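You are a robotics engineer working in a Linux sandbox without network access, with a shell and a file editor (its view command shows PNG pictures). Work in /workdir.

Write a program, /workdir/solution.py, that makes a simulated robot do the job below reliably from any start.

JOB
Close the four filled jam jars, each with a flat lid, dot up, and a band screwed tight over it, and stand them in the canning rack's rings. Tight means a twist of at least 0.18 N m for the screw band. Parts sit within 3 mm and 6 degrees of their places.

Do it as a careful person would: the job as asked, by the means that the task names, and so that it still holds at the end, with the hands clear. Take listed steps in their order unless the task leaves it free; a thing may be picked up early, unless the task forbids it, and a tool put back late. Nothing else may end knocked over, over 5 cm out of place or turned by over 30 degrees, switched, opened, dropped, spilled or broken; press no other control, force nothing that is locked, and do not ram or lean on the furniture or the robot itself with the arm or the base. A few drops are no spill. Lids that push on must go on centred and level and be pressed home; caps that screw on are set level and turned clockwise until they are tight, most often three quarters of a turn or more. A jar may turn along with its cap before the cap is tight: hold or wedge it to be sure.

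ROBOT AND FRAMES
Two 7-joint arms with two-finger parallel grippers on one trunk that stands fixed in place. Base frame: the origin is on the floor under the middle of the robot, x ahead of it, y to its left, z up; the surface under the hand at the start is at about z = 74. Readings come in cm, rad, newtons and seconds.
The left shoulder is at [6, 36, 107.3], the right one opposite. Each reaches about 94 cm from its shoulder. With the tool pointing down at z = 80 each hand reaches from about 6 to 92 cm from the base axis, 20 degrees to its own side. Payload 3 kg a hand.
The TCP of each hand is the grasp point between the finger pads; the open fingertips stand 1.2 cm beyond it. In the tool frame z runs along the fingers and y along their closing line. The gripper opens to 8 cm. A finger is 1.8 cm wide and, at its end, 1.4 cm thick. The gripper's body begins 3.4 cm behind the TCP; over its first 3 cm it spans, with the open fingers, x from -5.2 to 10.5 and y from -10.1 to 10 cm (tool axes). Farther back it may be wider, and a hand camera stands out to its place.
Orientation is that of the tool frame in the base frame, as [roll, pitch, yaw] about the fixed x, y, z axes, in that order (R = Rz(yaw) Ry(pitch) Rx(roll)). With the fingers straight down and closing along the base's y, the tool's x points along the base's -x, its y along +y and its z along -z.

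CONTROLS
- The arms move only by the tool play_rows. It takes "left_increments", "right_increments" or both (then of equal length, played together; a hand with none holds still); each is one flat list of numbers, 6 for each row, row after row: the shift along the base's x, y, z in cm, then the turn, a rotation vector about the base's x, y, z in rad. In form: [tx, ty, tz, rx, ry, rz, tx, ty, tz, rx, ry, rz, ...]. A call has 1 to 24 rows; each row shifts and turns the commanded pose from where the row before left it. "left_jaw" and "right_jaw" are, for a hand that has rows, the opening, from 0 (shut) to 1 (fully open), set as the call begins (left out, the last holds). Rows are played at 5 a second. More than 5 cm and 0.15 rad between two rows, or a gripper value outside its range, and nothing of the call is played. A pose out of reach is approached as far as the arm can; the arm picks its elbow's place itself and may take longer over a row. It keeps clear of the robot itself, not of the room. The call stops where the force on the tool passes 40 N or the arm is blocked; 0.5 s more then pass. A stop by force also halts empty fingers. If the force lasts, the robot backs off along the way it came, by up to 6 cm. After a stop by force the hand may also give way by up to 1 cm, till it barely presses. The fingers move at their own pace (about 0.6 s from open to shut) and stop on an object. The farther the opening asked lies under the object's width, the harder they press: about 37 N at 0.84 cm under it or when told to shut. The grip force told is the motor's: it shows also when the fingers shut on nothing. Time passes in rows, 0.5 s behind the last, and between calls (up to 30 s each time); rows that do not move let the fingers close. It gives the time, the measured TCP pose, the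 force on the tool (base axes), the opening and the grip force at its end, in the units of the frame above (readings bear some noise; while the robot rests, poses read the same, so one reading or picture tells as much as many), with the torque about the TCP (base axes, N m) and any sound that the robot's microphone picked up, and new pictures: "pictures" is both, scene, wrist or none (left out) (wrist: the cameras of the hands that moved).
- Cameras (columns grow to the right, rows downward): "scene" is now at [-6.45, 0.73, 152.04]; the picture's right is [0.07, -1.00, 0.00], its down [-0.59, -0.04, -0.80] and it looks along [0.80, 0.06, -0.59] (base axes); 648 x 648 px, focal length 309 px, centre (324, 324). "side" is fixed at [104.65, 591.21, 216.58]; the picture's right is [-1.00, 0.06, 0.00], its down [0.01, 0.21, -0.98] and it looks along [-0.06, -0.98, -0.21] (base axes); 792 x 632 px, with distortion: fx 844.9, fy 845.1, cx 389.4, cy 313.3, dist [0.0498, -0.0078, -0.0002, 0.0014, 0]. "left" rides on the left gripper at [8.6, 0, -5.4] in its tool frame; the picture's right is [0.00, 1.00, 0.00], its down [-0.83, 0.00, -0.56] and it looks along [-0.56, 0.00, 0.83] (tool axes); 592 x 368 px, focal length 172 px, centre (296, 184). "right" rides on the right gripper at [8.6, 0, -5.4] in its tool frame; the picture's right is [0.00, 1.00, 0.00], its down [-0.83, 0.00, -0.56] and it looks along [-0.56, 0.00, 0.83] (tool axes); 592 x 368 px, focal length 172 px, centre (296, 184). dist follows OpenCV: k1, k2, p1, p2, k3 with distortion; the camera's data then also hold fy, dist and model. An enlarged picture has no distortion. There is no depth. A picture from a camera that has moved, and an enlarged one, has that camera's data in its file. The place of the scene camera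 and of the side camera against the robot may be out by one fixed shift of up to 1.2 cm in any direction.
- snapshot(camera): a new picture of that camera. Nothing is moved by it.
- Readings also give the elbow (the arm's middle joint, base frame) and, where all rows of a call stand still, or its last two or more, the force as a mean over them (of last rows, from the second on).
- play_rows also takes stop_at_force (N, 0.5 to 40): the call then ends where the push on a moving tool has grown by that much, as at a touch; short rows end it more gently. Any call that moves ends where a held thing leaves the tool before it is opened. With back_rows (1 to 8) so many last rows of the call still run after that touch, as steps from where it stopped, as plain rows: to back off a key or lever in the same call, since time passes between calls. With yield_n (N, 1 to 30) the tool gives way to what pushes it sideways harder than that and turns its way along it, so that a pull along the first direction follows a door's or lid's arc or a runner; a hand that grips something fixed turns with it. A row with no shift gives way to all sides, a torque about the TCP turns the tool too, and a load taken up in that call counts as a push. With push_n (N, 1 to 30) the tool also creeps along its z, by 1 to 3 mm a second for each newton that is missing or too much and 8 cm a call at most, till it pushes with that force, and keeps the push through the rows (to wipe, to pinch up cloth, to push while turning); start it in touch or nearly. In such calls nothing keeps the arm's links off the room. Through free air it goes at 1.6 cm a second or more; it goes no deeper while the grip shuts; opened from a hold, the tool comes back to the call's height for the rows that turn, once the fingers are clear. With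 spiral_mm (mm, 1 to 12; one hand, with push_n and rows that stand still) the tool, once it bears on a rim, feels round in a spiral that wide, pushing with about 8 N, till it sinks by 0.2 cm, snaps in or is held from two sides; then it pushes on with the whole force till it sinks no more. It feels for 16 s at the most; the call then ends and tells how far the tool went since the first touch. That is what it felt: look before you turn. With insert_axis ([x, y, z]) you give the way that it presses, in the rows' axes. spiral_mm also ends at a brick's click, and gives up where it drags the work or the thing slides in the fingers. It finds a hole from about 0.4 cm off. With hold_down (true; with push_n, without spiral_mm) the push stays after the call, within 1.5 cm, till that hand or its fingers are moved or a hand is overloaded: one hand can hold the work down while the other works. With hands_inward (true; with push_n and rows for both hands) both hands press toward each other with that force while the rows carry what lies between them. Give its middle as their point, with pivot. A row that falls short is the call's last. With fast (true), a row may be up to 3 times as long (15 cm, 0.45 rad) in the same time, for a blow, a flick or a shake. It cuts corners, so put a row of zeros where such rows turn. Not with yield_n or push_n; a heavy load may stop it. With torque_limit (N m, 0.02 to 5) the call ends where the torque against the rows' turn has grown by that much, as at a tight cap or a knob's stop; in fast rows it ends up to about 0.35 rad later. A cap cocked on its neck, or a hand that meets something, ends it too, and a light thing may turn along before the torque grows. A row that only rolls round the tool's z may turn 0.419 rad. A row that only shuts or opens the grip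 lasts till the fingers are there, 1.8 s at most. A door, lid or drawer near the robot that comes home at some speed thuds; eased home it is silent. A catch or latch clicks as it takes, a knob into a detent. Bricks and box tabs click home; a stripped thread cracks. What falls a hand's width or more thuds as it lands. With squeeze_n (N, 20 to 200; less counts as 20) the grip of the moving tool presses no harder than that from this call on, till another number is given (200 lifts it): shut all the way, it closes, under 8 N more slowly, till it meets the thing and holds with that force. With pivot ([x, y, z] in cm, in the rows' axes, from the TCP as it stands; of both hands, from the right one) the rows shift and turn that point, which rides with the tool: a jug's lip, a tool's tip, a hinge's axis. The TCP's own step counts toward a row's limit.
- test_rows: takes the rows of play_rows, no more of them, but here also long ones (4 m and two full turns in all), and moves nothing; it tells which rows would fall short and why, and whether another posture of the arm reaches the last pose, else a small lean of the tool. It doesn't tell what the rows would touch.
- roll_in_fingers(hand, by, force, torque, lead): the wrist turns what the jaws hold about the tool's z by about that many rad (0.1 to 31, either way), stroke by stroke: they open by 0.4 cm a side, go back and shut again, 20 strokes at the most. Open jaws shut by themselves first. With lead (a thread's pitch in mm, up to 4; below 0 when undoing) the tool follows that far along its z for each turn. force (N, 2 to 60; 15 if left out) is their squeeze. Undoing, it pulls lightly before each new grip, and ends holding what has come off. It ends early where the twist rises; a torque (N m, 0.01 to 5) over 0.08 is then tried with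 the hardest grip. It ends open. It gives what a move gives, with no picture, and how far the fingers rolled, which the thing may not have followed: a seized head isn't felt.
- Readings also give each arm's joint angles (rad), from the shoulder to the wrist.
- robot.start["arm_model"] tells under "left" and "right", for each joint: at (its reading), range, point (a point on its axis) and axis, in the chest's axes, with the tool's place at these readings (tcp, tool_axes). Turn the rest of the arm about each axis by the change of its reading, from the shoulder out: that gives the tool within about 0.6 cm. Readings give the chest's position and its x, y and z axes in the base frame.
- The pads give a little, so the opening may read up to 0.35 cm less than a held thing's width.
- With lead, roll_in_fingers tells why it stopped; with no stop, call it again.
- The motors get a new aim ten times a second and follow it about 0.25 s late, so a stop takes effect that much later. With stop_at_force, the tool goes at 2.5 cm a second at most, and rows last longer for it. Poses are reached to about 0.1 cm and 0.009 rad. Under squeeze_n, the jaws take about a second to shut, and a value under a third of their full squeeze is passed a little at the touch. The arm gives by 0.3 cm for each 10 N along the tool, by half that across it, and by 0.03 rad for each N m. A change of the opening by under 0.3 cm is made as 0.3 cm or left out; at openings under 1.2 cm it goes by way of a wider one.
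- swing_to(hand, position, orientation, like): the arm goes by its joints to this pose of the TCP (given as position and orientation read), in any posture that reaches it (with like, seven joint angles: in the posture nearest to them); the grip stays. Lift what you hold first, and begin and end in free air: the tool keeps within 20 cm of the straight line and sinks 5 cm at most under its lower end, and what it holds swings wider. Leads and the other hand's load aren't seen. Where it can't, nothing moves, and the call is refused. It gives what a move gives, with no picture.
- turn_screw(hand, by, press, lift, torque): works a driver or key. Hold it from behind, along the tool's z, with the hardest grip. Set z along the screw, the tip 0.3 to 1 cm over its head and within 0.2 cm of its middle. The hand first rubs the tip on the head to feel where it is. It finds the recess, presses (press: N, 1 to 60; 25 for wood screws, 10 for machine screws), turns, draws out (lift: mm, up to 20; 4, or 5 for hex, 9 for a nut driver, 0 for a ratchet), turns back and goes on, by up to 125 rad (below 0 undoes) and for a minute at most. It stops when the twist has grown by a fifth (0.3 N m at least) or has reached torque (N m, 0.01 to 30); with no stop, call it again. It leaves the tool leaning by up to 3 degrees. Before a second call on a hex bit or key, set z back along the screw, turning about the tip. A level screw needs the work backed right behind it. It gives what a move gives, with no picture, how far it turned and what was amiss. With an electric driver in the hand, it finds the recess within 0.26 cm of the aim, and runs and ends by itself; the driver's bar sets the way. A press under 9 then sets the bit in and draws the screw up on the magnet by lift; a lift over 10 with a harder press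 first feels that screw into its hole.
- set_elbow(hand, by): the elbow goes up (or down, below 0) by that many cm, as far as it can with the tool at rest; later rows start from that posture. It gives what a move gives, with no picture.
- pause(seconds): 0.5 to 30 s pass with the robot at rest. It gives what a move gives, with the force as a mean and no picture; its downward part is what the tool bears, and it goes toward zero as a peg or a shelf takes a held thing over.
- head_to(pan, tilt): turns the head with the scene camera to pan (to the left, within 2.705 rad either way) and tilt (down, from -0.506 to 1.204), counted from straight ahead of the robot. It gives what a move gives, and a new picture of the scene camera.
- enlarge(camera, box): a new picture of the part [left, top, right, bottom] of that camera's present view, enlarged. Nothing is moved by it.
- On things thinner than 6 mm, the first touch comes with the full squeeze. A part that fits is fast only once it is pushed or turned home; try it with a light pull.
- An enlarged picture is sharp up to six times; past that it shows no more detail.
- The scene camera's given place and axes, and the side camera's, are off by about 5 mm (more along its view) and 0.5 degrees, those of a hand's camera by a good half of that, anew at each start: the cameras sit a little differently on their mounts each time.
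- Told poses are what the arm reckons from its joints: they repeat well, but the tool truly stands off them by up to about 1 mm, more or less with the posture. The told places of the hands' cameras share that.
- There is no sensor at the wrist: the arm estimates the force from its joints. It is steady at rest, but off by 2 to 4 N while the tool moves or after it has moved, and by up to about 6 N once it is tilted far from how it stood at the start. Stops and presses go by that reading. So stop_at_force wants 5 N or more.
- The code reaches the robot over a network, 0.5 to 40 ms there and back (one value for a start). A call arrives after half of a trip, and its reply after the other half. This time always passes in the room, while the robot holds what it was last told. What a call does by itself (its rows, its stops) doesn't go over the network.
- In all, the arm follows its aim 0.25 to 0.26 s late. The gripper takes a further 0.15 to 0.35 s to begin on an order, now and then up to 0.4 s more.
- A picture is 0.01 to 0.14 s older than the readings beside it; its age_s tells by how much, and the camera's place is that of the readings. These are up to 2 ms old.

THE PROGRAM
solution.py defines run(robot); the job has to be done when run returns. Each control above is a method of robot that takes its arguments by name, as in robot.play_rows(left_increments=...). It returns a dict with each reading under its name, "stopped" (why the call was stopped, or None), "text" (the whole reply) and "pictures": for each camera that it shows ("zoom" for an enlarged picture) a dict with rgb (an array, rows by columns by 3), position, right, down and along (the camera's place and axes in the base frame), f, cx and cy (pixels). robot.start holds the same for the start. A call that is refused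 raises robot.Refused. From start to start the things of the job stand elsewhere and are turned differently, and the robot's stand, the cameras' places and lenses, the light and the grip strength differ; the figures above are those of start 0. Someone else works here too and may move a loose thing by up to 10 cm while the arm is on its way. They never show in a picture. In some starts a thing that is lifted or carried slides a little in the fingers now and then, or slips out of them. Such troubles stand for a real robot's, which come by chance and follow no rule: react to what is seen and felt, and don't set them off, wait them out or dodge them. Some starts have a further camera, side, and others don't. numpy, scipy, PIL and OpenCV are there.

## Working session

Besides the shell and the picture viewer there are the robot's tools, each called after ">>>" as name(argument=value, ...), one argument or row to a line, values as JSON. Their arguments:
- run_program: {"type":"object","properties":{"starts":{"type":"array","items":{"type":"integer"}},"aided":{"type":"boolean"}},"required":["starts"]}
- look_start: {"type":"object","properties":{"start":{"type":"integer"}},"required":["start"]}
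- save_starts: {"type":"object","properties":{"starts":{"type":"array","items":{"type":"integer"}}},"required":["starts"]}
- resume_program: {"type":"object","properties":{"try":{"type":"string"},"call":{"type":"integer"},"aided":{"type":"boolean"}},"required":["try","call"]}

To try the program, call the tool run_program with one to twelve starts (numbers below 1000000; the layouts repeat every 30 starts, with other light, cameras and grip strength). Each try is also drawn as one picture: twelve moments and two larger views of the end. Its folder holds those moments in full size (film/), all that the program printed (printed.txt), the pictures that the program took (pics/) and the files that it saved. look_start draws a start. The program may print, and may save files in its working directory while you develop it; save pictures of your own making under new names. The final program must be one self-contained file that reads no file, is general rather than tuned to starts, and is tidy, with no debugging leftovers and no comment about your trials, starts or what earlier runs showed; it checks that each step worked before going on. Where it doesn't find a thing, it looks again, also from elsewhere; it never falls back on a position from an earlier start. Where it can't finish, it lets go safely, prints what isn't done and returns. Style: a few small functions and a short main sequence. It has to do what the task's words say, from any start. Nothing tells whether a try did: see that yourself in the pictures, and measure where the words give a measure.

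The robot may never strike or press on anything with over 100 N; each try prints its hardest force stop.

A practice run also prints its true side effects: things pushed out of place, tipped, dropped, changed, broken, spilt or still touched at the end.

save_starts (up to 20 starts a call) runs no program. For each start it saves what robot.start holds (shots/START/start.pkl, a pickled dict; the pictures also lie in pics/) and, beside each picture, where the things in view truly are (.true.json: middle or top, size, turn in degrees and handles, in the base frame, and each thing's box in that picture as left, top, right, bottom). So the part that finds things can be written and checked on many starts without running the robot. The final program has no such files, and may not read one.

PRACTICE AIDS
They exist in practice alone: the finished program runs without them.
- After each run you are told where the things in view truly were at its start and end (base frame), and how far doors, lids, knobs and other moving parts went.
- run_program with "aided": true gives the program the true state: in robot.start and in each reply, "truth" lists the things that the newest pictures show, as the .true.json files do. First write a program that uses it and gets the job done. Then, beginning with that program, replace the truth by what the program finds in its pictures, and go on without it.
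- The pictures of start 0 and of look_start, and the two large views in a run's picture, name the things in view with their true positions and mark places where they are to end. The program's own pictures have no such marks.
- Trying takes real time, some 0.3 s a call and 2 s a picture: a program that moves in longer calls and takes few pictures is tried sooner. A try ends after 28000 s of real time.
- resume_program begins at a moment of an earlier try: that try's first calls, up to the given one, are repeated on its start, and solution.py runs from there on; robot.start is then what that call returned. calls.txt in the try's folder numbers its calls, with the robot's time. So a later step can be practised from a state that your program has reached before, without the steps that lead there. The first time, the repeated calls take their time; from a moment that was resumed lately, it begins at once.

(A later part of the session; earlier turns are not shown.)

```bash
cd /workdir && cat src/c_arm.py && cat src/d_bench.py && cat mk.sh exp/ed.py
```

```text
# -------------------------------------------------------------------- moving

def block(xs, ys, zs):
    """Points about 1 cm apart on the faces of a box."""
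    lines = [np.linspace(low, high, int(high - low) + 2) for low, high in (xs, ys, zs)]
    grid = np.stack(np.meshgrid(*lines), -1).reshape(-1, 3)
    return grid[((grid == grid.min(0)) | (grid == grid.max(0))).any(1)]


# The hand in its tool frame: palm (two steps), box on its back, camera and wrist.
HAND = np.vstack([block((-2.4, 2.4), (-10.1, 10.1), (-4.3, -3.4)),
                  block((-3.2, 3.2), (-10.1, 10.1), (-6.3, -5.4)),
                  block((-5.2, -3.2), (-2.2, 2.2), (-8.5, -4.5)),
                  block((6.5, 11.0), (-2.2, 2.2), (-9.0, -4.5))]
                 + [4.5 * spokes(16) - depth * UP for depth in (10, 15, 21)])
FINGER = block((-0.9, 0.9), (0.0, 1.4), (-0.7, 1.2))
CAMERA = np.array([8.6, 0.0, -5.4])
CAMERA_AXES = np.array([[0, -0.827, -0.5624], [1, 0, 0], [0, -0.5624, 0.827]])


def hand_points(opening):
    finger = FINGER + [0, opening / 2, 0]
    return np.vstack([HAND, finger, finger * [1, -1, 1]])


def tool(yaw, lean=0.0):
    """The fingers-down frame, with the camera's side raised by lean, then turned by yaw."""
    return turn(np.multiply.outer(yaw, UP)) @ DOWN @ turn([0, lean, 0])


class Arm:
    """One arm with its gripper and its camera."""

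    def __init__(self, robot, side):
        self.robot, self.side = robot, side
        self.sign = 1 if side == "left" else -1
        self.shoulder = np.array([6.0, 36.0 * self.sign, 107.3])
        self.posture = robot.start[side + "_joint angles"]
        self.mount = np.zeros(6)
        self.green = None
        self.load, self.origin = None, None
        self.read(robot.start)

    def read(self, reply):
        self.place = np.array(reply[self.side + "_position"])
        self.frame = Rotation.from_euler("xyz", reply[self.side + "_orientation"]).as_matrix()
        self.pose = self.aim = self.place, self.frame
        self.width = reply[self.side + "_width"]
        return reply.get("stopped")

    def bearing(self, place):
        offset = place - self.shoulder
        return np.arctan2(offset[..., 1], offset[..., 0])

    def angles(self, place, frame):
        """A frame as its tipping from straight down, and its roll from the middle of the wrist's range."""
        swing = tipping(-UP, frame[..., 2])
        upright = turn(-swing) @ frame @ DOWN
        middle = self.bearing(place) - 0.785 * self.sign
        roll = np.arctan2(upright[..., 1, 0], upright[..., 0, 0]) - middle
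        return swing, (roll + np.pi) % (2 * np.pi) - np.pi, middle

    def wrist(self, place, frame):
        """Where the wrist joint is: behind the tool and off its axis toward the shoulder."""
        along = frame[..., 2]
        inward = np.cross(along, np.cross(self.shoulder - place, along))
        return place - 20.7 * along + 8.8 * unit(inward)

    def spare(self, place, frame):
        """The reach that is left at a pose; below nought where it cannot be taken."""
        stretch = np.linalg.norm(self.wrist(place, frame) - self.shoulder, axis=-1)
        return np.where(abs(self.angles(place, frame)[1]) < 2.6, 71.6 - stretch, -1)

    def path(self, start, end, shift=4.0, twist=0.14):
        """Poses on the way from one to another, about so far from each other."""
        ends = []
        for pose in start, end:
            swing, roll, middle = self.angles(*pose)
            ends.append(np.r_[pose[0], swing, roll + middle])
        span = ends[1] - ends[0]
        count = max(np.linalg.norm(span[:3]) / shift, (np.linalg.norm(span[3:6]) + abs(span[6])) / twist)
        steps = np.linspace(*ends, int(count) + 2)
        return steps[:, :3], turn(steps[:, 3:6]) @ tool(steps[:, 6])

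    def rows(self, *way):
        places, frames = self.path(*way)
        turns = Rotation.from_matrix(frames[1:] @ frames[:-1].transpose(0, 2, 1)).as_rotvec()
        return np.hstack([np.diff(places, axis=0), turns])

    def reaches(self, *poses):
        """Asks the robot whether the arm gets through these poses."""
        rows = np.vstack([self.rows(*leg, 20, 0.7) for leg in zip((self.pose,) + poses, poses)])
        try:
            reply = self.robot.test_rows(**{self.side + "_increments": rows.ravel().tolist()})
        except self.robot.Refused:
            return False
        return "fall short" not in reply["text"]

    def play(self, rows, opening=None, **options):
        """Plays rows and tells why they were stopped, if they were."""
        if opening is not None:
            options[self.side + "_jaw"] = min(1.0, opening / 8)
        for first in range(0, len(rows), 24):
            options[self.side + "_increments"] = np.ravel(rows[first:first + 24]).tolist()
            stopped = self.read(self.robot.play_rows(**options))
            if stopped:
                return stopped

    def move(self, place, frame=None, within=0.4, **options):
        """Goes through free air to a pose, correcting until it is so near.

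        Rows count from the pose last aimed at, so that small misses do not add up.
        """
        frame = self.aim[1] if frame is None else frame
        for _ in range(3):
            stopped = self.play(np.vstack([self.rows(self.aim, (place, frame)), np.zeros(6)]), **options)
            if stopped:
                raise Trouble(f"the {self.side} arm was stopped: {stopped}")
            miss = np.linalg.norm(place - self.place) + 2 * np.linalg.norm(frame - self.frame)
            if miss < within:
                self.aim = place, frame
                return
        if miss > 0.6:
            raise Trouble(f"the {self.side} arm fell short")

    def feel(self, drop):
        """Sinks until the hand meets something; tells whether it did."""
        rows = self.rows(self.aim, (self.aim[0] - drop * UP, self.aim[1]), 0.1)
        return bool(self.play(rows, stop_at_force=7))

    def jaws(self, opening, **options):
        aim = self.aim
        self.play(np.zeros((5, 6)), opening, **options)
        self.aim = aim

    def view(self, box):
        box = np.clip(box, 0, [592, 368, 592, 368]).astype(int).tolist()
        return View(self.robot.enlarge(camera=self.side, box=box)["pictures"]["zoom"], self)

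    def look(self, point, radius):
        """An enlarged picture of what lies round a point."""
        ray = ((point - self.place) @ self.frame - CAMERA) @ CAMERA_AXES
        centre, half = 172 * ray[:2] / ray[2] + [296, 184], 172 * radius / ray[2]
        return self.view(np.r_[centre - half, centre + half])

    def locate(self, thing, spread, others=()):
        """Looks closely at a thing where it is thought to be; gives it as it is seen, and the view."""
        view = self.look(thing.middle, PARTS[thing.kind].size)
        seen = refit(thing, [view, *others], spread)
        if fit(seen, [view], spread, ()).match < PARTS[thing.kind].sure:
            raise Trouble(f"a {thing.kind} is not where it was")
        return seen, view

    def held(self):
        """The thing in the fingers, where it is now."""
        return replace(self.load, top=self.place + self.frame @ self.load.top, frame=self.frame @ self.load.frame)

    def hold(self, thing):
        self.load = replace(thing, top=(thing.top - self.place) @ self.frame, frame=self.frame.T @ thing.frame)

    def scan(self, offset):
        """Three views of its side of the table."""
        views = []
        for eye, frame in ((50, 24, 112), DOWN), ((75, 38, 115), tool(np.pi, 0.35)), ((75, 12, 115), tool(np.pi, 0.35)):
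            self.move(np.multiply(eye, [1, self.sign, 1]) + offset - frame @ CAMERA, frame)
            views.append(self.view([96, 0, 496, 248]))
        if self.green is None:
            self.green = views[-1].balance()
        self.park()
        return views

    def circle(self, point):
        """Four views of a point from different sides."""
        views, bearing = [], self.bearing(point)
        for aside, lean, roll, distance in (0, 0.5, 2.9, 20), (0, 0.5, 1.3, 20), (0, 0.5, -0.3, 20), (0.5, 0.3, 1.5, 16):
            outward = bearing + aside * self.sign
            frame = turn([lean * np.sin(outward), -lean * np.cos(outward), 0]) @ tool(bearing - roll * self.sign)
            self.move(point - distance * frame[:, 2], frame)
            views.append(self.look(point, 9.5))
        self.park()
        return views

    def park(self):
        """Rises, draws back to its own side and takes its first posture again."""
        home = np.array([38.0, 46.0 * self.sign, 104.0])
        if np.linalg.norm(self.place - home) > 1:
            if self.place[2] < 94:
                self.play(self.rows(self.aim, (np.r_[self.place[:2], 94], self.frame)))
            self.move(home, DOWN)
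            self.read(self.robot.swing_to(hand=self.side, position=home.tolist(),
                                          orientation=[np.pi, 0, np.pi], like=self.posture))


# ------------------------------------------------------------------ planning

@dataclass
class Plan:
    """Which arm takes a thing in which pose, and in which pose it leaves it at its goal."""
    score: float
    arm: Arm
    thing: Thing
    take: tuple
    goal: Thing
    give: tuple


def standoff(place, frame):
    """The pose from which the camera sees past a held thing to its goal."""
    return place + HOVER - 12 * max(0, frame[2, 0]) * unit(frame[:, 0] * [1, 1, 0]), frame


def gaps(points, heights):
    """For each set of points, how far it stays over a map of heights."""
    return (points[..., 2] - heights[cells(points)]).min(-1)


def best_grip(arm, thing, lean, maps):
    """The best pose round a thing with the tool leaning so far from its axis, and its score."""
    part = PARTS[thing.kind]
    yaws = np.arctan2(thing.axis[1], thing.axis[0]) + np.arange(36) * np.pi / 18
    frames = turn(tipping(UP, thing.axis)) @ tool(yaws, lean)
    depth = part.depth if np.cos(lean) > 0 else 6.8 - part.depth
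    places = thing.top - depth * thing.axis - np.dot(part.back, [1, abs(np.sin(lean))]) * frames[..., 2]
    points = places[:, None] + hand_points(part.width + 1.4) @ frames.transpose(0, 2, 1)
    room = np.array([gaps(points, heights) for heights in maps])
    lift = np.clip(0.2 - room[0], 0, part.give)
    room = (room + lift > 0.1).sum(0)
    spare, skew = arm.spare(places, frames), abs(frames[:, 2, 1])
    score = (room - 15 * (room < 2) + np.minimum(spare, 2) - 2 * lift - 4 * skew - 4 * (1 + frames[:, 2, 2])
             - 0.1 * abs(arm.angles(places, frames)[1]) - 0.15 * (lean != 0) - 0.5 * (lean < 0))
    score[(room == 0) | (spare < 0.3) | (skew > part.skew)] = -np.inf
    best = score.argmax()
    return score[best], (places[best] + lift[best] * UP, frames[best])


class Bench:
    """The two arms and what is known of the table."""

    def __init__(self, robot):
        self.arms = [Arm(robot, side) for side in ("left", "right")]
        self.calibrated = False
        self.doubt = 0
        self.rack, self.ground, self.things = None, None, []

    def survey(self):
        """Finds everything anew, each time from slightly different places."""
        for arm in self.arms:
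            arm.park()
        offset = RANDOM.uniform(-2.5, 2.5, 3)
        views = [view for arm in self.arms for view in arm.scan(offset)]
        if not self.calibrated:
            rack = find_rack(views)
            if rack.match < 0.2 or max(calibrate(arm, rack, arm.circle(rack.top)) for arm in self.arms) > 1.5:
                raise Trouble("the rack was not seen well")
            self.calibrated = True
        self.rack, self.ground = find_rack(views), find_ground(views)
        self.things = find_parts(views, self.ground) + [level("ring", top) for top in self.rack.at(RINGS)]

    def all(self, kind):
        return [thing for thing in self.things if thing.kind == kind]

    def on(self, place, kind):
        """The thing of a kind that is at a place, if any."""
        return next((thing for thing in self.all(kind) if apart(thing.top, place) < 1.2), None)

    def note(self, old, new):
        self.things = [thing for thing in self.things if thing is not old] + [new]
        return new

    def maps(self, margins, *without):
        """Maps of heights with everything widened by a margin, leaving out what is at some things."""
        heights = self.ground.copy()
        for thing in self.things + [self.rack]:
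            if all(apart(thing.top, other.top) > 1.2 for other in without):
                points = thing.surface()
                np.maximum.at(heights, cells(points), points[:, 2] + 0.3 + 0.4 * thing.layers)
        return [cv2.dilate(heights, disc(margin)) for margin in margins]

    def spots(self, jar):
        """A map of how good each place of the board is for closing a jar, and one of the room there."""
        heights, tall = self.maps((0, 5.2), jar)
        room = CELL * cv2.distanceTransform(np.uint8(heights == np.float32(BOARD)), cv2.DIST_L2, 5)
        reach = np.sort([apart(GRID, arm.shoulder) for arm in self.arms], axis=0)
        worth = room / (room + 3) * 6 - np.maximum(reach[0] - 73, 0) / 4 - np.maximum(reach[1] - 78, 0) / 5
        return np.float32(worth * (room > 3.1) * (tall < 80) * (reach[0] < 76) * (reach[1] < 85)), room

    def plan(self, thing, goals):
        """The best way to take a thing to one of some goals, or None."""
        if not goals:
            return None
        plans, maps = [], self.maps(MARGINS, thing)
        goal_maps = [self.maps(MARGINS, thing, goal) for goal in goals]
        for arm in self.arms:
            for lean in PARTS[thing.kind].leans if goals[0].tilt < 1 else FOOT_LEANS:
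                score, take = best_grip(arm, thing, lean, maps)
                for goal, there in zip(goals, goal_maps) if score > -np.inf else ():
                    more, give = best_grip(arm, goal, lean, there)
                    plans.append(Plan(score + more + goal.match + self.whim(), arm, thing, take, goal, give))
        for plan in sorted(plans, key=lambda plan: -plan.score)[:10]:
            way = (plan.take[0] + HOVER, plan.take[1]), plan.take, standoff(*plan.give), plan.give
            if plan.score > -np.inf and self.alone(plan.arm).reaches(*way):
                return plan

    def whim(self):
        """A chance value that grows when things fail in a row, so that other ways get tried."""
        return RANDOM.normal(0, np.clip(self.doubt - 1, 0, 2))

    def alone(self, arm):
        """Gets the other arm out of this one's way."""
        self.arms[arm is self.arms[0]].park()
        return arm

    def travel(self, arm, place, frame):
        """Goes to a pose, or as far over it as it takes to pass over all that is on the way."""
        self.alone(arm)
        points = np.vstack([hand_points(arm.width)] + ([arm.load.surface(16)] if arm.load else []))
        places, frames = arm.path((np.r_[arm.place[:2], place[2]], arm.frame), (place, frame), 1.0)
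        swept = places[:, None] + points @ frames.transpose(0, 2, 1)
        height = place[2] + max(0, 0.7 - gaps(swept, self.maps([1.5])[0]).min())
        if arm.place[2] < height - 0.3:
            arm.move(np.r_[arm.place[:2], height])
        arm.move(np.r_[place[:2], height], frame)
#!/bin/sh
cd /workdir; cat src/a_head.py src/b_vision.py src/c_arm.py src/d_bench.py src/e_job.py > solution.py
[ "$1" = final ] || cat exp/dev.py >> solution.py
python3 -c "exec(open('solution.py').read())" && wc -l solution.py
def sub(f,a,b,n=1):
    f='/workdir/'+f if '/' in f else '/workdir/src/'+{'a':'a_head','b':'b_vision','c':'c_arm','d':'d_bench','e':'e_job'}[f]+'.py'
    s=open(f).read(); assert s.count(a)>=1,(f,a); assert n==0 or s.count(a)==n,(f,a,s.count(a)); open(f,'w').write(s.replace(a,b))
```

```bash
cd /workdir && cat src/b_vision.py && cat exp/dev.py && ls
```

```text
# -------------------------------------------------------------------- seeing

class View:
    """A hand camera's picture as three tints that are nought on the board.

    The tints are light, red and purple. The table has no purple either, glass
    and jam have much of it, and gold has less than none.
    """

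    def __init__(self, shot, arm):
        self.arm = arm
        self.origin = np.array(shot["position"])
        self.axes = np.array([shot["right"], shot["down"], shot["along"]]).T
        self.focus = shot["f"]
        self.centre = np.array([shot["cx"], shot["cy"]]) - 0.5
        self.logs = np.log(cv2.GaussianBlur(np.float32(shot["rgb"]), (0, 0), 0.8) + 4)

    def balance(self):
        """The colour of the board, which is the greenest large patch in view."""
        red = self.logs[..., 0] - self.logs[..., 1]
        return np.median(self.logs[red < np.percentile(red, 8) + 0.1], axis=0)

    def pixels(self, points, mount=None):
        mount = self.arm.mount if mount is None else mount
        ray = (points - self.origin) @ self.axes - mount[..., :3]
        ray = ray - np.cross(mount[..., 3:], ray)
        return ray[..., :2] / np.maximum(ray[..., 2:], 0.1) * self.focus + self.centre

    def shows(self, point):
        pixel = self.pixels(point)
        return (pixel > 5).all() and (pixel < np.subtract(self.logs.shape[1::-1], 5)).all()

    def tints(self, points, mount=None):
        """The tints at a grid of places; not a number where it is out of view."""
        where = np.float32(self.pixels(points, mount))
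        logs = cv2.remap(self.logs, where, None, cv2.INTER_LINEAR, borderValue=[np.nan] * 3)
        return (logs - self.arm.green) @ [[0, 1, 0.77], [1, -1, -1.77], [0, 0, 1]]


def edge(section, eye, tint, count=32, hole=False, centre=(0, 0, 0)):
    """Points, outward normals and tint steps of the line where a round shape is seen to end."""
    section = np.array(section)
    if not hole:
        section = np.vstack([section, section * [-1, 1]])
    radial = spokes(count)
    eye = eye - centre
    eyes = np.stack([radial @ eye, np.full(count, eye[2])], 1)
    rays = unit(section - eyes[:, None])
    ahead = unit([0, section[:, 1].mean()] - eyes)[:, None]
    aside = ahead[..., 0] * rays[..., 1] - ahead[..., 1] * rays[..., 0]
    pick = aside.argmin(1) if hole else aside.argmax(1)
    ray = rays[np.arange(count), pick]
    points = centre + radial * section[pick, :1] + UP * section[pick, 1:]
    return points, UP * ray[:, :1] - radial * ray[:, 1:], np.tile(tint, (count, 1))


def flanks(section, eye, tint, count=12):
    """The same for the two straight sides of a tall round shape."""
    radii, heights = np.array(section)[::-1].T
    height = np.tile(np.linspace(heights[0], heights[-1], count), 2)[:, None]
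    radius = np.interp(height, heights, radii)
    spread = np.arccos(min(1, radii.max() / np.hypot(*eye[:2])))
    angle = np.arctan2(eye[1], eye[0]) + np.repeat([-spread, spread], count)
    radial = np.stack([np.cos(angle), np.sin(angle), 0 * angle], 1)
    return radial * radius + UP * height, radial, np.tile(tint, (2 * count, 1)) * np.sin(spread)


def only(line, keep):
    return [column[keep] for column in line]


def below_top(line, eye, radius):
    """The part of a line on a jar's body that a round top does not hide."""
    points = line[0]
    crossing = eye + (points - eye) * eye[2] / (eye[2] - points[:, 2:])
    return only(line, (points[:, 2] < -1.5) & ((apart(crossing, 0) > radius) | (eye[2] < 0)))


def edges_of(thing, eye):
    """All edges by which a part is known, in its own frame."""
    ink, jam, glass, gold, dark = np.array([(-1, 1, 0), (0, 4, 0), (0, 0, 7), (0, 0, -4), (-1.2, 0, 0)])
    if thing.kind in ("rack", "ring"):
        centres, count = (HOLES, 12) if thing.kind == "rack" else (np.zeros((1, 3)), 32)
        return [edge([(0.755, 0), (0.755, -0.15)], eye, dark, count, True, centre) for centre in centres]
    on_jar = (thing.kind == "jar") * UP
    marks = [edge([(radius, 0)], eye, step, centre=LID_RISE * on_jar)
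             for radius, step in ((0.648, ink), (1.353, -ink), (1.514, ink))]
    lip = edge(LIP, eye, -gold, 64, True, TIGHT_RISE * on_jar)
    band = [edge(SECTION["band"], eye, gold, 64, centre=TIGHT_RISE * on_jar), only(lip, lip[0][:, :2] @ eye[:2] > 0)]
    if thing.kind != "jar":
        return marks if thing.kind == "lid" else band
    outlines = [line(shape, eye, glass) for line in (edge, flanks) for shape in (SECTION["jar"], JAM)]
    if not thing.layers:
        return outlines + [edge(MOUTH, eye, jam, 64, hole=True)] * int(unit(eye)[2] > 0.35)
    if unit(eye)[2] < 0.5:
        marks, band = [], band[:1]
    return [below_top(line, eye, 2.05 + 0.3 * thing.layers) for line in outlines] + marks + band * (thing.layers == 2)


def matcher(thing, views, gap):
    """A function that tells how well the pictures show the thing's edges, from -1 to 1.

    It takes rows of changes: a shift and a turn of the thing, then optionally
    a shift and a turn of the camera on its mount.
    """
    probes = []
    for view in views:
        eye = (view.origin - thing.top) @ thing.frame
        points, normals, steps = map(np.vstack, zip(*edges_of(thing, eye)))
        width = max(gap, np.linalg.norm(eye) / view.focus)
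        pairs = np.vstack([points - width * normals, points + width * normals])
        probes.append((view, pairs @ thing.frame.T, steps))

    def match(changes):
        turns = turn(changes[:, 3:6]).transpose(0, 2, 1)
        total, count = 0, 0
        for view, pairs, steps in probes:
            mount = view.arm.mount + changes[:, None, 6:] if changes.shape[1] > 6 else None
            places = thing.top + changes[:, None, :3] + pairs @ turns
            inside, outside = np.split(view.tints(places, mount), 2, axis=1)
            contrast = np.tanh(((inside - outside) * steps).sum(2))
            total, count = total + np.nansum(contrast, 1), count + len(steps)
        return total / count
    return match


def climb(score, spread, rounds, tries=120):
    """Cross-entropy search for the change with the best score; also tells how sure it is."""
    best, scatter = np.zeros(len(spread)), np.diag(np.square(spread))
    for number in range(rounds):
        guesses = RANDOM.multivariate_normal(best, scatter, tries * (1 if number else 4))
        good = guesses[np.argsort(-score(guesses))[:tries // 6]]
        scatter = 0.4 * scatter + 0.6 * (good - best).T @ (good - best) / len(good)
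        best = good.mean(0)
    return best


def shifted(thing, change):
    return replace(thing, top=thing.top + change[:3], frame=turn(change[3:6]) @ thing.frame)


def no_cost(thing, changes):
    return 0


def fit(thing, views, spread, stages=(0.3, 0.1, 0.03), rounds=14, cost=no_cost):
    """The thing moved to where the pictures show it best; spread is how far it may be off."""
    for gap in stages:
        match = matcher(thing, views, gap)
        change = climb(lambda changes: match(changes) - cost(thing, changes),
                       np.multiply(spread, gap / stages[0]), rounds)
        thing = shifted(thing, change)
    return replace(thing, match=matcher(thing, views, 0.07)(np.zeros((1, 6)))[0])


def refit(guess, views, spread):
    """The best of a wide fit and two narrow ones; where the pictures leave a doubt, it stays near the guess."""
    def cost(thing, changes=0):
        offset = np.r_[thing.top - guess.top, tipping(guess.axis, thing.axis)] + changes
        return 0.012 * np.square(offset / np.maximum(spread, 0.01)).sum(-1)
    slid = fit(guess, views, np.multiply(spread, [1, 1, 0, 0, 0, 0]), (0.3, 0.1))
    fits = [fit(start, views, np.divide(spread, 3), (0.1, 0.03), cost=cost) for start in (guess, slid)]
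    return max(fits + [fit(guess, views, spread, cost=cost)], key=lambda found: found.match - cost(found))


def calibrate(arm, rack, views):
    """Finds how the camera sits on the hand from views of the rack; gives the misfit in pixels."""
    for spread in 0.5, 0.2:
        fits = [fit(rack, [view], np.multiply(spread, [1, 1, 1, 0.02, 0.02, 0.05]), rounds=20) for view in views]
        seen = [view.pixels(found.at(HOLES)) for view, found in zip(views, fits)]

        def misfit(guess):
            holes = shifted(rack, np.r_[guess[6:8], 0, 0, 0, guess[8]]).at(HOLES)
            misses = [view.pixels(holes, guess[:6]) - pixels for view, pixels in zip(views, seen)]
            return np.r_[np.ravel(misses), guess[:3] / 0.3, guess[3:6] / 0.005]
        solution = least_squares(misfit, np.zeros(9), loss="soft_l1")
        arm.mount = solution.x[:6]
        rack = shifted(rack, np.r_[solution.x[6:8], 0, 0, 0, solution.x[8]])
    return np.abs(solution.fun).mean()


# -------------------------------------------------------------------- survey

def from_above(views, height):
    """The three tints on a level plane over the table, each as a stack of one map for each view."""
    return np.moveaxis([view.tints(GRID + height * UP) for view in views], -1, 0)


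def share(holds, tint):
    """For each place, the share of the views that show it in which something holds."""
    return np.float32(holds.sum(0) / np.maximum(np.isfinite(tint).sum(0), 1))


def blur(image, width):
    return cv2.GaussianBlur(np.float32(image), (0, 0), width / CELL)


def disc(radius):
    return cv2.getStructuringElement(cv2.MORPH_ELLIPSE, (2 * round(radius / CELL) + 1,) * 2)


def peaks(image, least, height):
    """The places where a map has its highest tops."""
    tops = (image >= cv2.dilate(image, disc(2.0))) & (image > least)
    return GRID[tops][np.argsort(-image[tops])[:12]] + height * UP


def best_apart(things, least, room):
    """The things that match well, leaving out each that is in the room of a better one."""
    kept = []
    for thing in sorted(things, key=lambda thing: -thing.match):
        if thing.match > least and all(np.linalg.norm(thing.middle - other.middle) > room for other in kept):
            kept.append(thing)
    return kept


def fit_seen(thing, views, spread, stages=(0.4, 0.2)):
    views = [view for view in views if view.shows(thing.middle)]
    return fit(thing, views, spread, stages, rounds=10) if len(views) > 1 else thing


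def find_rack(views):
    """The rack by the pattern of its holes, with its x axis toward a handle."""
    light = from_above(views, PLATE)[0]
    dark = share(light < -0.7, light)
    dark = blur(dark, 0.4) - blur(dark, 1.2)
    guesses = []
    for yaw in np.arange(0, np.pi / 2, 0.06):
        pattern = np.zeros((81, 81), np.float32)
        pattern[tuple(np.round(HOLES @ turn(yaw * UP).T / CELL + 40).astype(int).T[:2])] = 1
        fitness = cv2.filter2D(dark, -1, pattern)
        top = GRID.reshape(-1, 3)[fitness.argmax()] + PLATE * UP
        guesses.append(Thing("rack", top, turn(yaw * UP), fitness.max()))
    rack = fit_seen(max(guesses, key=lambda guess: guess.match), views, [0.3, 0.3, 0, 0, 0, 0.03])

    def wire(rack):
        lines = rack.at(np.array([HANDLES, HANDLES * [1.07, 1, 1]]))
        purple = np.array([view.tints(lines)[..., 2] for view in views])
        return np.nansum(purple[:, 0] - purple[:, 1])
    return max(rack, replace(rack, frame=rack.frame @ turn(np.pi / 2 * UP)), key=wire)


def find_ground(views):
    """A map of how high the board, the plates on it and the clutter behind it stand."""
    _, red, purple = from_above(views, BOARD)
    green = blur(share((red < 0.14) & (purple < 0.14), red) > 0, 0.25) > 0.6
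    _, labels, sizes, _ = cv2.connectedComponentsWithStats(np.uint8(green))
    bare = labels == 1 + sizes[1:, cv2.CC_STAT_AREA].argmax()
    corners = cv2.boxPoints(cv2.minAreaRect(cv2.findNonZero(np.uint8(bare))))
    board = cv2.fillConvexPoly(np.zeros(bare.shape, np.uint8), np.int32(corners.round()), 1) > 0
    plates = cv2.morphologyEx(np.uint8(board & ~bare), cv2.MORPH_OPEN, np.ones((25, 25), np.uint8))
    light, red, purple = from_above(views, TABLE)
    paper, plush = (red < 0.45) & (light > -0.3), (red > 0.75) & (light + red > 0.2)
    clutter = share((purple > 0.12) & (paper | plush), red) > 0.7
    clutter[:int(corners[:, 1].max()) - 24] = False
    clutter = cv2.morphologyEx(np.uint8(clutter & ~board), cv2.MORPH_OPEN, disc(1.0))
    behind = np.maximum.accumulate(cv2.dilate(clutter, disc(0.5)), axis=0)
    rise = np.minimum(1.8 * CELL * np.cumsum(behind, axis=0), 27)
    return np.float32(np.where(board, BOARD + 0.6 * plates, TABLE + rise))


def find_lids(views, region):
    lids = []
    for height in BOARD + np.array([0.6, 2.1, 7.1, 7.8]):
        purple = from_above(views, height)[2]
        dots = share(purple > 0.45, purple)
        for top in peaks((blur(dots, 0.35) - 1.4 * blur(dots, 1.0)) * region, 0.08, height):
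            lids.append(fit_seen(level("lid", top), views, [0.2, 0.2, 0.3, 0.03, 0.03, 0], (0.3, 0.15)))
    return best_apart(lids, 0.2, 2.0)


def find_bands(views, region):
    bands, hoop = [], np.float32(disc(2.6)) - np.pad(disc(2.0), 2)
    for height in BOARD + np.array([1.2, 7.0, 7.7]):
        purple = from_above(views, height)[2]
        gold = share(purple < -0.18, purple) ** 2
        for top in peaks(cv2.filter2D(gold, -1, hoop / hoop.sum()) * region, 0.12, height):
            bands.append(fit_seen(level("band", top), views, [0.5, 0.5, 0.3, 0, 0, 0]))
    return best_apart(bands, 0.3, 2.0)


def find_jars(views, region):
    """Jars that stand, lean or lie."""
    height = BOARD + 2.8
    light, red, purple = from_above(views, height)
    jam = share((purple > 0.3) & (light + red < 0.35), red)
    jars = []
    for middle in peaks(blur(jam * region, 1.5), 0.25, height):
        standing = fit_seen(level("jar", middle + 4 * UP), views, [0.8, 0.8, 0.3, 0.2, 0.2, 0], (0.5,))
        lying = [level("jar", middle + 3.4 * axis - 0.5 * UP, axis) for axis in spokes(8)]
        lying = [fit_seen(jar, views, [0.9, 0.9, 0.4, 0, 0, 0.25], (0.5,)) for jar in lying]
        best = max(lying, key=lambda jar: jar.match)
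        for guess in [standing] + [replace(jar, layers=layers) for jar in (best, best.reversed()) for layers in (0, 2)]:
            jars.append(fit_seen(guess, views, [0.4, 0.4, 0.2, 0.08, 0.08, 0.1], (0.3, 0.15)))
    resting = [jar for jar in jars if jar.tilt < 1.8 and TABLE - 0.8 < jar.surface(16)[:, 2].min() < PLATE + 2.5]
    return best_apart(resting, 0.27, 4.5)


def find_parts(views, ground):
    """The jars with what is on them, and the loose lids and bands."""
    board = np.uint8(ground == np.float32(BOARD))
    region = (cv2.dilate(board, disc(13.0)) > 0) & (ground < PLATE) & (GRID[..., 0] > 51)
    jars, loose = find_jars(views, region), []
    for layers, rise, found in (1, LID_RISE, find_lids(views, region)), (2, TIGHT_RISE, find_bands(views, region)):
        jars += [level("jar", part.top - rise * UP, match=layers, layers=layers)
                 for part in found if part.top[2] > BOARD + 6]
        loose += [part for part in found if part.top[2] <= BOARD + 6]
    return best_apart(jars, 0, 4.5)[:4] + loose


# ---- dev logging (not part of the final program)
import pickle as _pk, time as _tm, traceback as _tb
_F=None; _S=dict(truth=[],calls=0,time=0,locs=[])
def _log(*a):
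    with np.printoptions(precision=2,suppress=True,linewidth=250): print(f"[{_S['calls']} t{_S['time']:.0f}]",*a,file=_F,flush=True)
def _d(t): return f"{t.kind}{'*'*t.layers}{np.round(t.top,2).tolist()} t{np.degrees(t.tilt):.1f} m{t.match:.2f}"
class _Robot:
    def __init__(s,r): s.r=r; s.start=r.start; s.Refused=r.Refused
    def __getattr__(s,n):
        def f(**k):
            _S['calls']+=1
            r=getattr(s.r,n)(**k); _S['time']=r.get('time',_S['time']); _S['last']=r
            if r.get('truth'): _S['truth']=r['truth']
            if n=='test_rows' and 'fall short' in r['text']: _log('  test_rows:',r['text'][:160].replace('\n',' '))
            if n in('play_rows','swing_to'):
                ex=[l for l in r['text'].split('\n') if not l.startswith(('time','left_','right_','chest','head pan','left joints','right joints'))]
                if ex and not (k.get('stop_at_force')==7 and len(ex)==1): _log('  ',n,{a:b for a,b in k.items() if 'incre' not in a and a!='like'},' / '.join(ex)[:300])
            return r
        return f
_NAME={'jar':'jam jar','lid':'jar lid','band':'band','ring':'rack'}; _HH={'jar':3.4,'lid':.28,'band':.7,'ring':-1.7}
def _true(t):
    c=t.top-_HH[t.kind]*t.axis; tr=[x for x in _S['truth'] if _NAME[t.kind] in x['name']]
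    if not tr or t.kind=='ring': return ''
    x=min(tr,key=lambda x:np.linalg.norm(c-x['centre'])); return f" | err {np.round(c-x['centre'],2).tolist()} t{x['tilt']}"
def _wrap(owner,name,after=None,before=None):
    f=owner[name] if isinstance(owner,dict) else getattr(owner,name)
    def g(*a,**k):
        if before: before(*a,**k)
        r=f(*a,**k)
        if after: after(r,*a,**k)
        return r
    if isinstance(owner,dict): owner[name]=g
    else: setattr(owner,name,g)
_G=globals()
def _fit(r,thing,views,spread,stages=None,**k):
    if stages==():
        _log('   seen',_d(r),'d',r.top-_S['guess'].top,_true(r)); v=views[0]
        _S['locs'].append(dict(call=_S['calls'],guess=vars(_S['guess']),seen=vars(r),mount=v.arm.mount,green=v.arm.green,spread=spread,pose=v.arm.pose,truth=[x for x in _S['truth'] if np.linalg.norm(r.top-x['centre'])<9],origin=v.origin,focus=v.focus))
        _pk.dump(_S['locs'],open('locs.pkl','wb'))
_wrap(_G,'fit',_fit)
_wrap(Arm,'locate',before=lambda s,t,*a:_S.update(guess=t))
def _survey(r,b):
    _log('SURVEY rack',b.rack.top,round(b.rack.match,2),'; '.join(_d(t) for t in b.things if t.kind!='ring'))
    _S['n']=_S.get('n',0)+1; _pk.dump(dict(call=_S['calls'],ground=b.ground,things=[vars(t) for t in b.things+[b.rack]],arms=[(a.mount,a.green) for a in b.arms]),open(f"survey{_S['n']}.pkl",'wb'))
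_wrap(Bench,'survey',_survey)
_ti=Trouble.__init__
def _tinit(s,m): _ti(s,m[:80]); _F and _log('TROUBLE',m[:110])
Trouble.__init__=_tinit
_wrap(_G,'calibrate',lambda r,arm,*a:_log('cal',arm.side,arm.mount*[1,1,1,100,100,100],round(r,2)))
def _lean(p): return round(np.degrees(np.arccos(np.clip(-p.take[1][:,2]@p.thing.axis,-1,1)))*np.sign(p.take[1][:,0]@p.thing.axis+1e-6))
_wrap(_G,'pick',lambda p,b,_:_log('  held',p.arm.side,'w',p.arm.width,'lean',_lean(p),'at',p.arm.place,'miss',p.arm.place-p.take[0]),lambda b,p:_log('PICK',_d(p.thing),p.arm.side,'lean',_lean(p),'to',p.goal.top,'score',round(p.score,1)))
_wrap(Arm,'feel',lambda r,s,d:_log('  felt',r,s.place,'sank',round(_S['z']-s.place[2],2),'F',_S['last'][s.side+'_contact_force']),lambda s,d:_S.update(z=s.place[2]))
_wrap(_G,'screw',lambda r,s,ang,*a:_log('  screw',r,'turned',round((_S['q']-s.angles(*s.pose)[1]),2),s.place,'w',s.width,'F',_S['last'][s.side+'_contact_force'],'Tz',_S['last'][s.side+'_ft_torque'][2]),lambda s,*a:_S.update(q=s.angles(*s.pose)[1]))
def _mv(r,s,place,frame=None,within=.4,**k):
    _S.setdefault('mv',[]).append((within,_S['ms'][0]-place,len(_S['ms']),_S['calls']))
    if len(_S['ms'])>2 or np.linalg.norm(place-s.place)>within: _log('   move',s.side,place,'within',within,'misses',*[m-place for m in _S['ms']])
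_wrap(Arm,'move',_mv,lambda *a,**k:_S.update(ms=[]))
_wrap(Arm,'play',lambda r,s,*a,**k:_S.setdefault('ms',[]).append(s.place))
_wrap(Arm,'play',lambda r,s,*a,**k:'spiral_mm' in k and _log('  spiral',s.place))
_wrap(_G,'let_go',before=lambda b,a:a.place[2]<100 and _log('LETGO',a.side,a.place,a.width,_tb.format_exc().split('\n')[-2]))
_run=run
def run(robot):
    global _F
    _F=open('log.txt','w'); t0=_tm.time()
    try: _run(_Robot(robot))
    finally: _pk.dump(_S.get('mv'),open('moves.pkl','wb')); _log('END real',round(_tm.time()-t0),'cpu',round(_tm.process_time()))
exp
grid.py
handgrid.py
lg.sh
mk.sh
mont.py
pics
runs
shots
show_truth.py
solution.py
src
src_bak4
src_bak5
src_bak6
start0
v
```

```bash
cd /workdir && cat exp/t21.py lg.sh; python3 exp/t21.py 030 | cut -c1-260 | head -80
```

```text
import glob,re,sys
for f in sorted(glob.glob(f'runs/{sys.argv[1]}_*/log.txt')):
    out=[];cur='';zs=[];felts={'jar':[],'lid':[],'band':[]};kind=None;n=0
    for l in open(f):
        if 'PICK' in l:
            if cur: out.append(cur); cur=''
            if kind: felts[kind].append(n)
            kind=re.search(r'PICK (jar|lid|band)',l)[1]; n=0
        if 'LETGO' in l and kind: felts[kind].append(n); kind=None
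        if 'felt' in l: n+=1
        m=re.search(r'screw (True|False) turned (\S+) \[\s*(\S+)\s+(\S+)\s+(\S+)\s*\]',l)
        if m: cur+=f"{m[1][0]}{float(m[2]):.1f} "; zs.append(float(m[5]))
        if 'TROUBLE' in l and cur: cur+='TR '
    if cur: out.append(cur)
    if kind: felts[kind].append(n)
    print(f[9:16],'| '.join(out).replace('F4.2','S').replace('F0.6','f'),'minz',sorted(zs)[:2],*[k+':'+''.join(map(str,v)) for k,v in felts.items()])
#!/bin/sh
# lg.sh RUN [grep pattern]
sed 's/stopped in row \([0-9]*\) (\([a-z]*\) hand): the force on the tool changed.*/FORCE row \1/; s/<run_path>.Trouble: //; s/; the commanded pose.*//' runs/$1/log.txt | grep -E "${2:-.}" | cut -c1-${3:-200}
start11 S S T0.1 f T0.1 f | S S T0.5 f T0.1 f | S f S T0.0 f T0.1 f | S S T0.3 f T0.2 f  minz [81.77, 81.84] jar:11111111 lid:1111 band:1311
start14 S T0.2 f f S T0.2 f T0.1 f | S f S T0.3 f f S T0.3 f T0.5 f | S S T0.0 f T0.1 f | S T0.0 f T0.1 f  minz [81.27, 81.81] jar:11111111 lid:1111 band:1111
start16 S S T0.2 f T0.4 f | S S T0.1 f T0.2 f | T0.1 f f S T0.1 f T0.4 f | S S T0.2 f T0.3 f | S S T0.1 f T0.1 f  minz [81.78, 81.8] jar:0111011111 lid:1111 band:3111
start18 S f S T0.6 f T0.3 f | S f S T0.3 f T0.4 f | S f S T0.3 f T0.0 f | S f S T0.1 f f F0.8 T0.1 f T0.2 f  minz [81.45, 81.73] jar:11111111 lid:1111 band:1111
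start19 S f S T-0.0 f T0.1 f | S f S T0.5 f T0.2 f | S f S f S T0.0 f T0.3 f | S f S T0.1 f T0.2 f  minz [81.34, 81.44] jar:111111111 lid:11011 band:1112
start2/ S S T0.1 f T0.0 f | S S f S T0.1 f T0.1 f | S S T0.2 f T0.3 f | S S T0.3 f T0.2 f  minz [81.81, 81.81] jar:11111111 lid:1111 band:1112
start20 S f S f S T0.1 f T0.0 f | S S T0.1 f T0.1 f | S S T0.0 f T0.3 f | S f T3.8 T0.0 f T0.1 f  minz [81.28, 81.68] jar:1111110021 lid:1111 band:1311
start25 S S T0.0 f T0.5 f | S S T0.3 f T0.2 f | S S T0.3 f T0.0 f | S S T0.3 f T0.6 f  minz [81.44, 81.82] jar:11111111 lid:1111 band:1111
start27 S T0.1 f f S T0.1 f T0.0 f | S f S T0.3 f T0.1 f | S f S T0.3 f T0.3 f | S f S f S T0.2 f f S T0.3 f T0.1 f  minz [81.4, 81.72] jar:11111117711 lid:1111 band:1411
start3/ S f S T0.1 f T0.0 f | S f S f S T0.1 f T0.1 f | S f S T0.3 f T0.1 f | S f S f S T0.1 f T0.3 f  minz [81.32, 81.35] jar:11111111 lid:1111 band:1111
start7/ S S T0.0 f T0.1 f | S S T0.1 f T0.1 f | S f S T0.2 f T0.1 f | S f S T0.2 f T0.2 f  minz [81.79, 81.82] jar:011111111 lid:1111 band:1151
start9/ S f S T0.1 f T0.2 f | S T0.5 f f S T0.1 f T0.1 f | S f S T0.1 f f S T0.5 f T0.2 f | S S T0.3 f T0.2 f  minz [81.41, 81.75] jar:11111111 lid:1111 band:1111
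```

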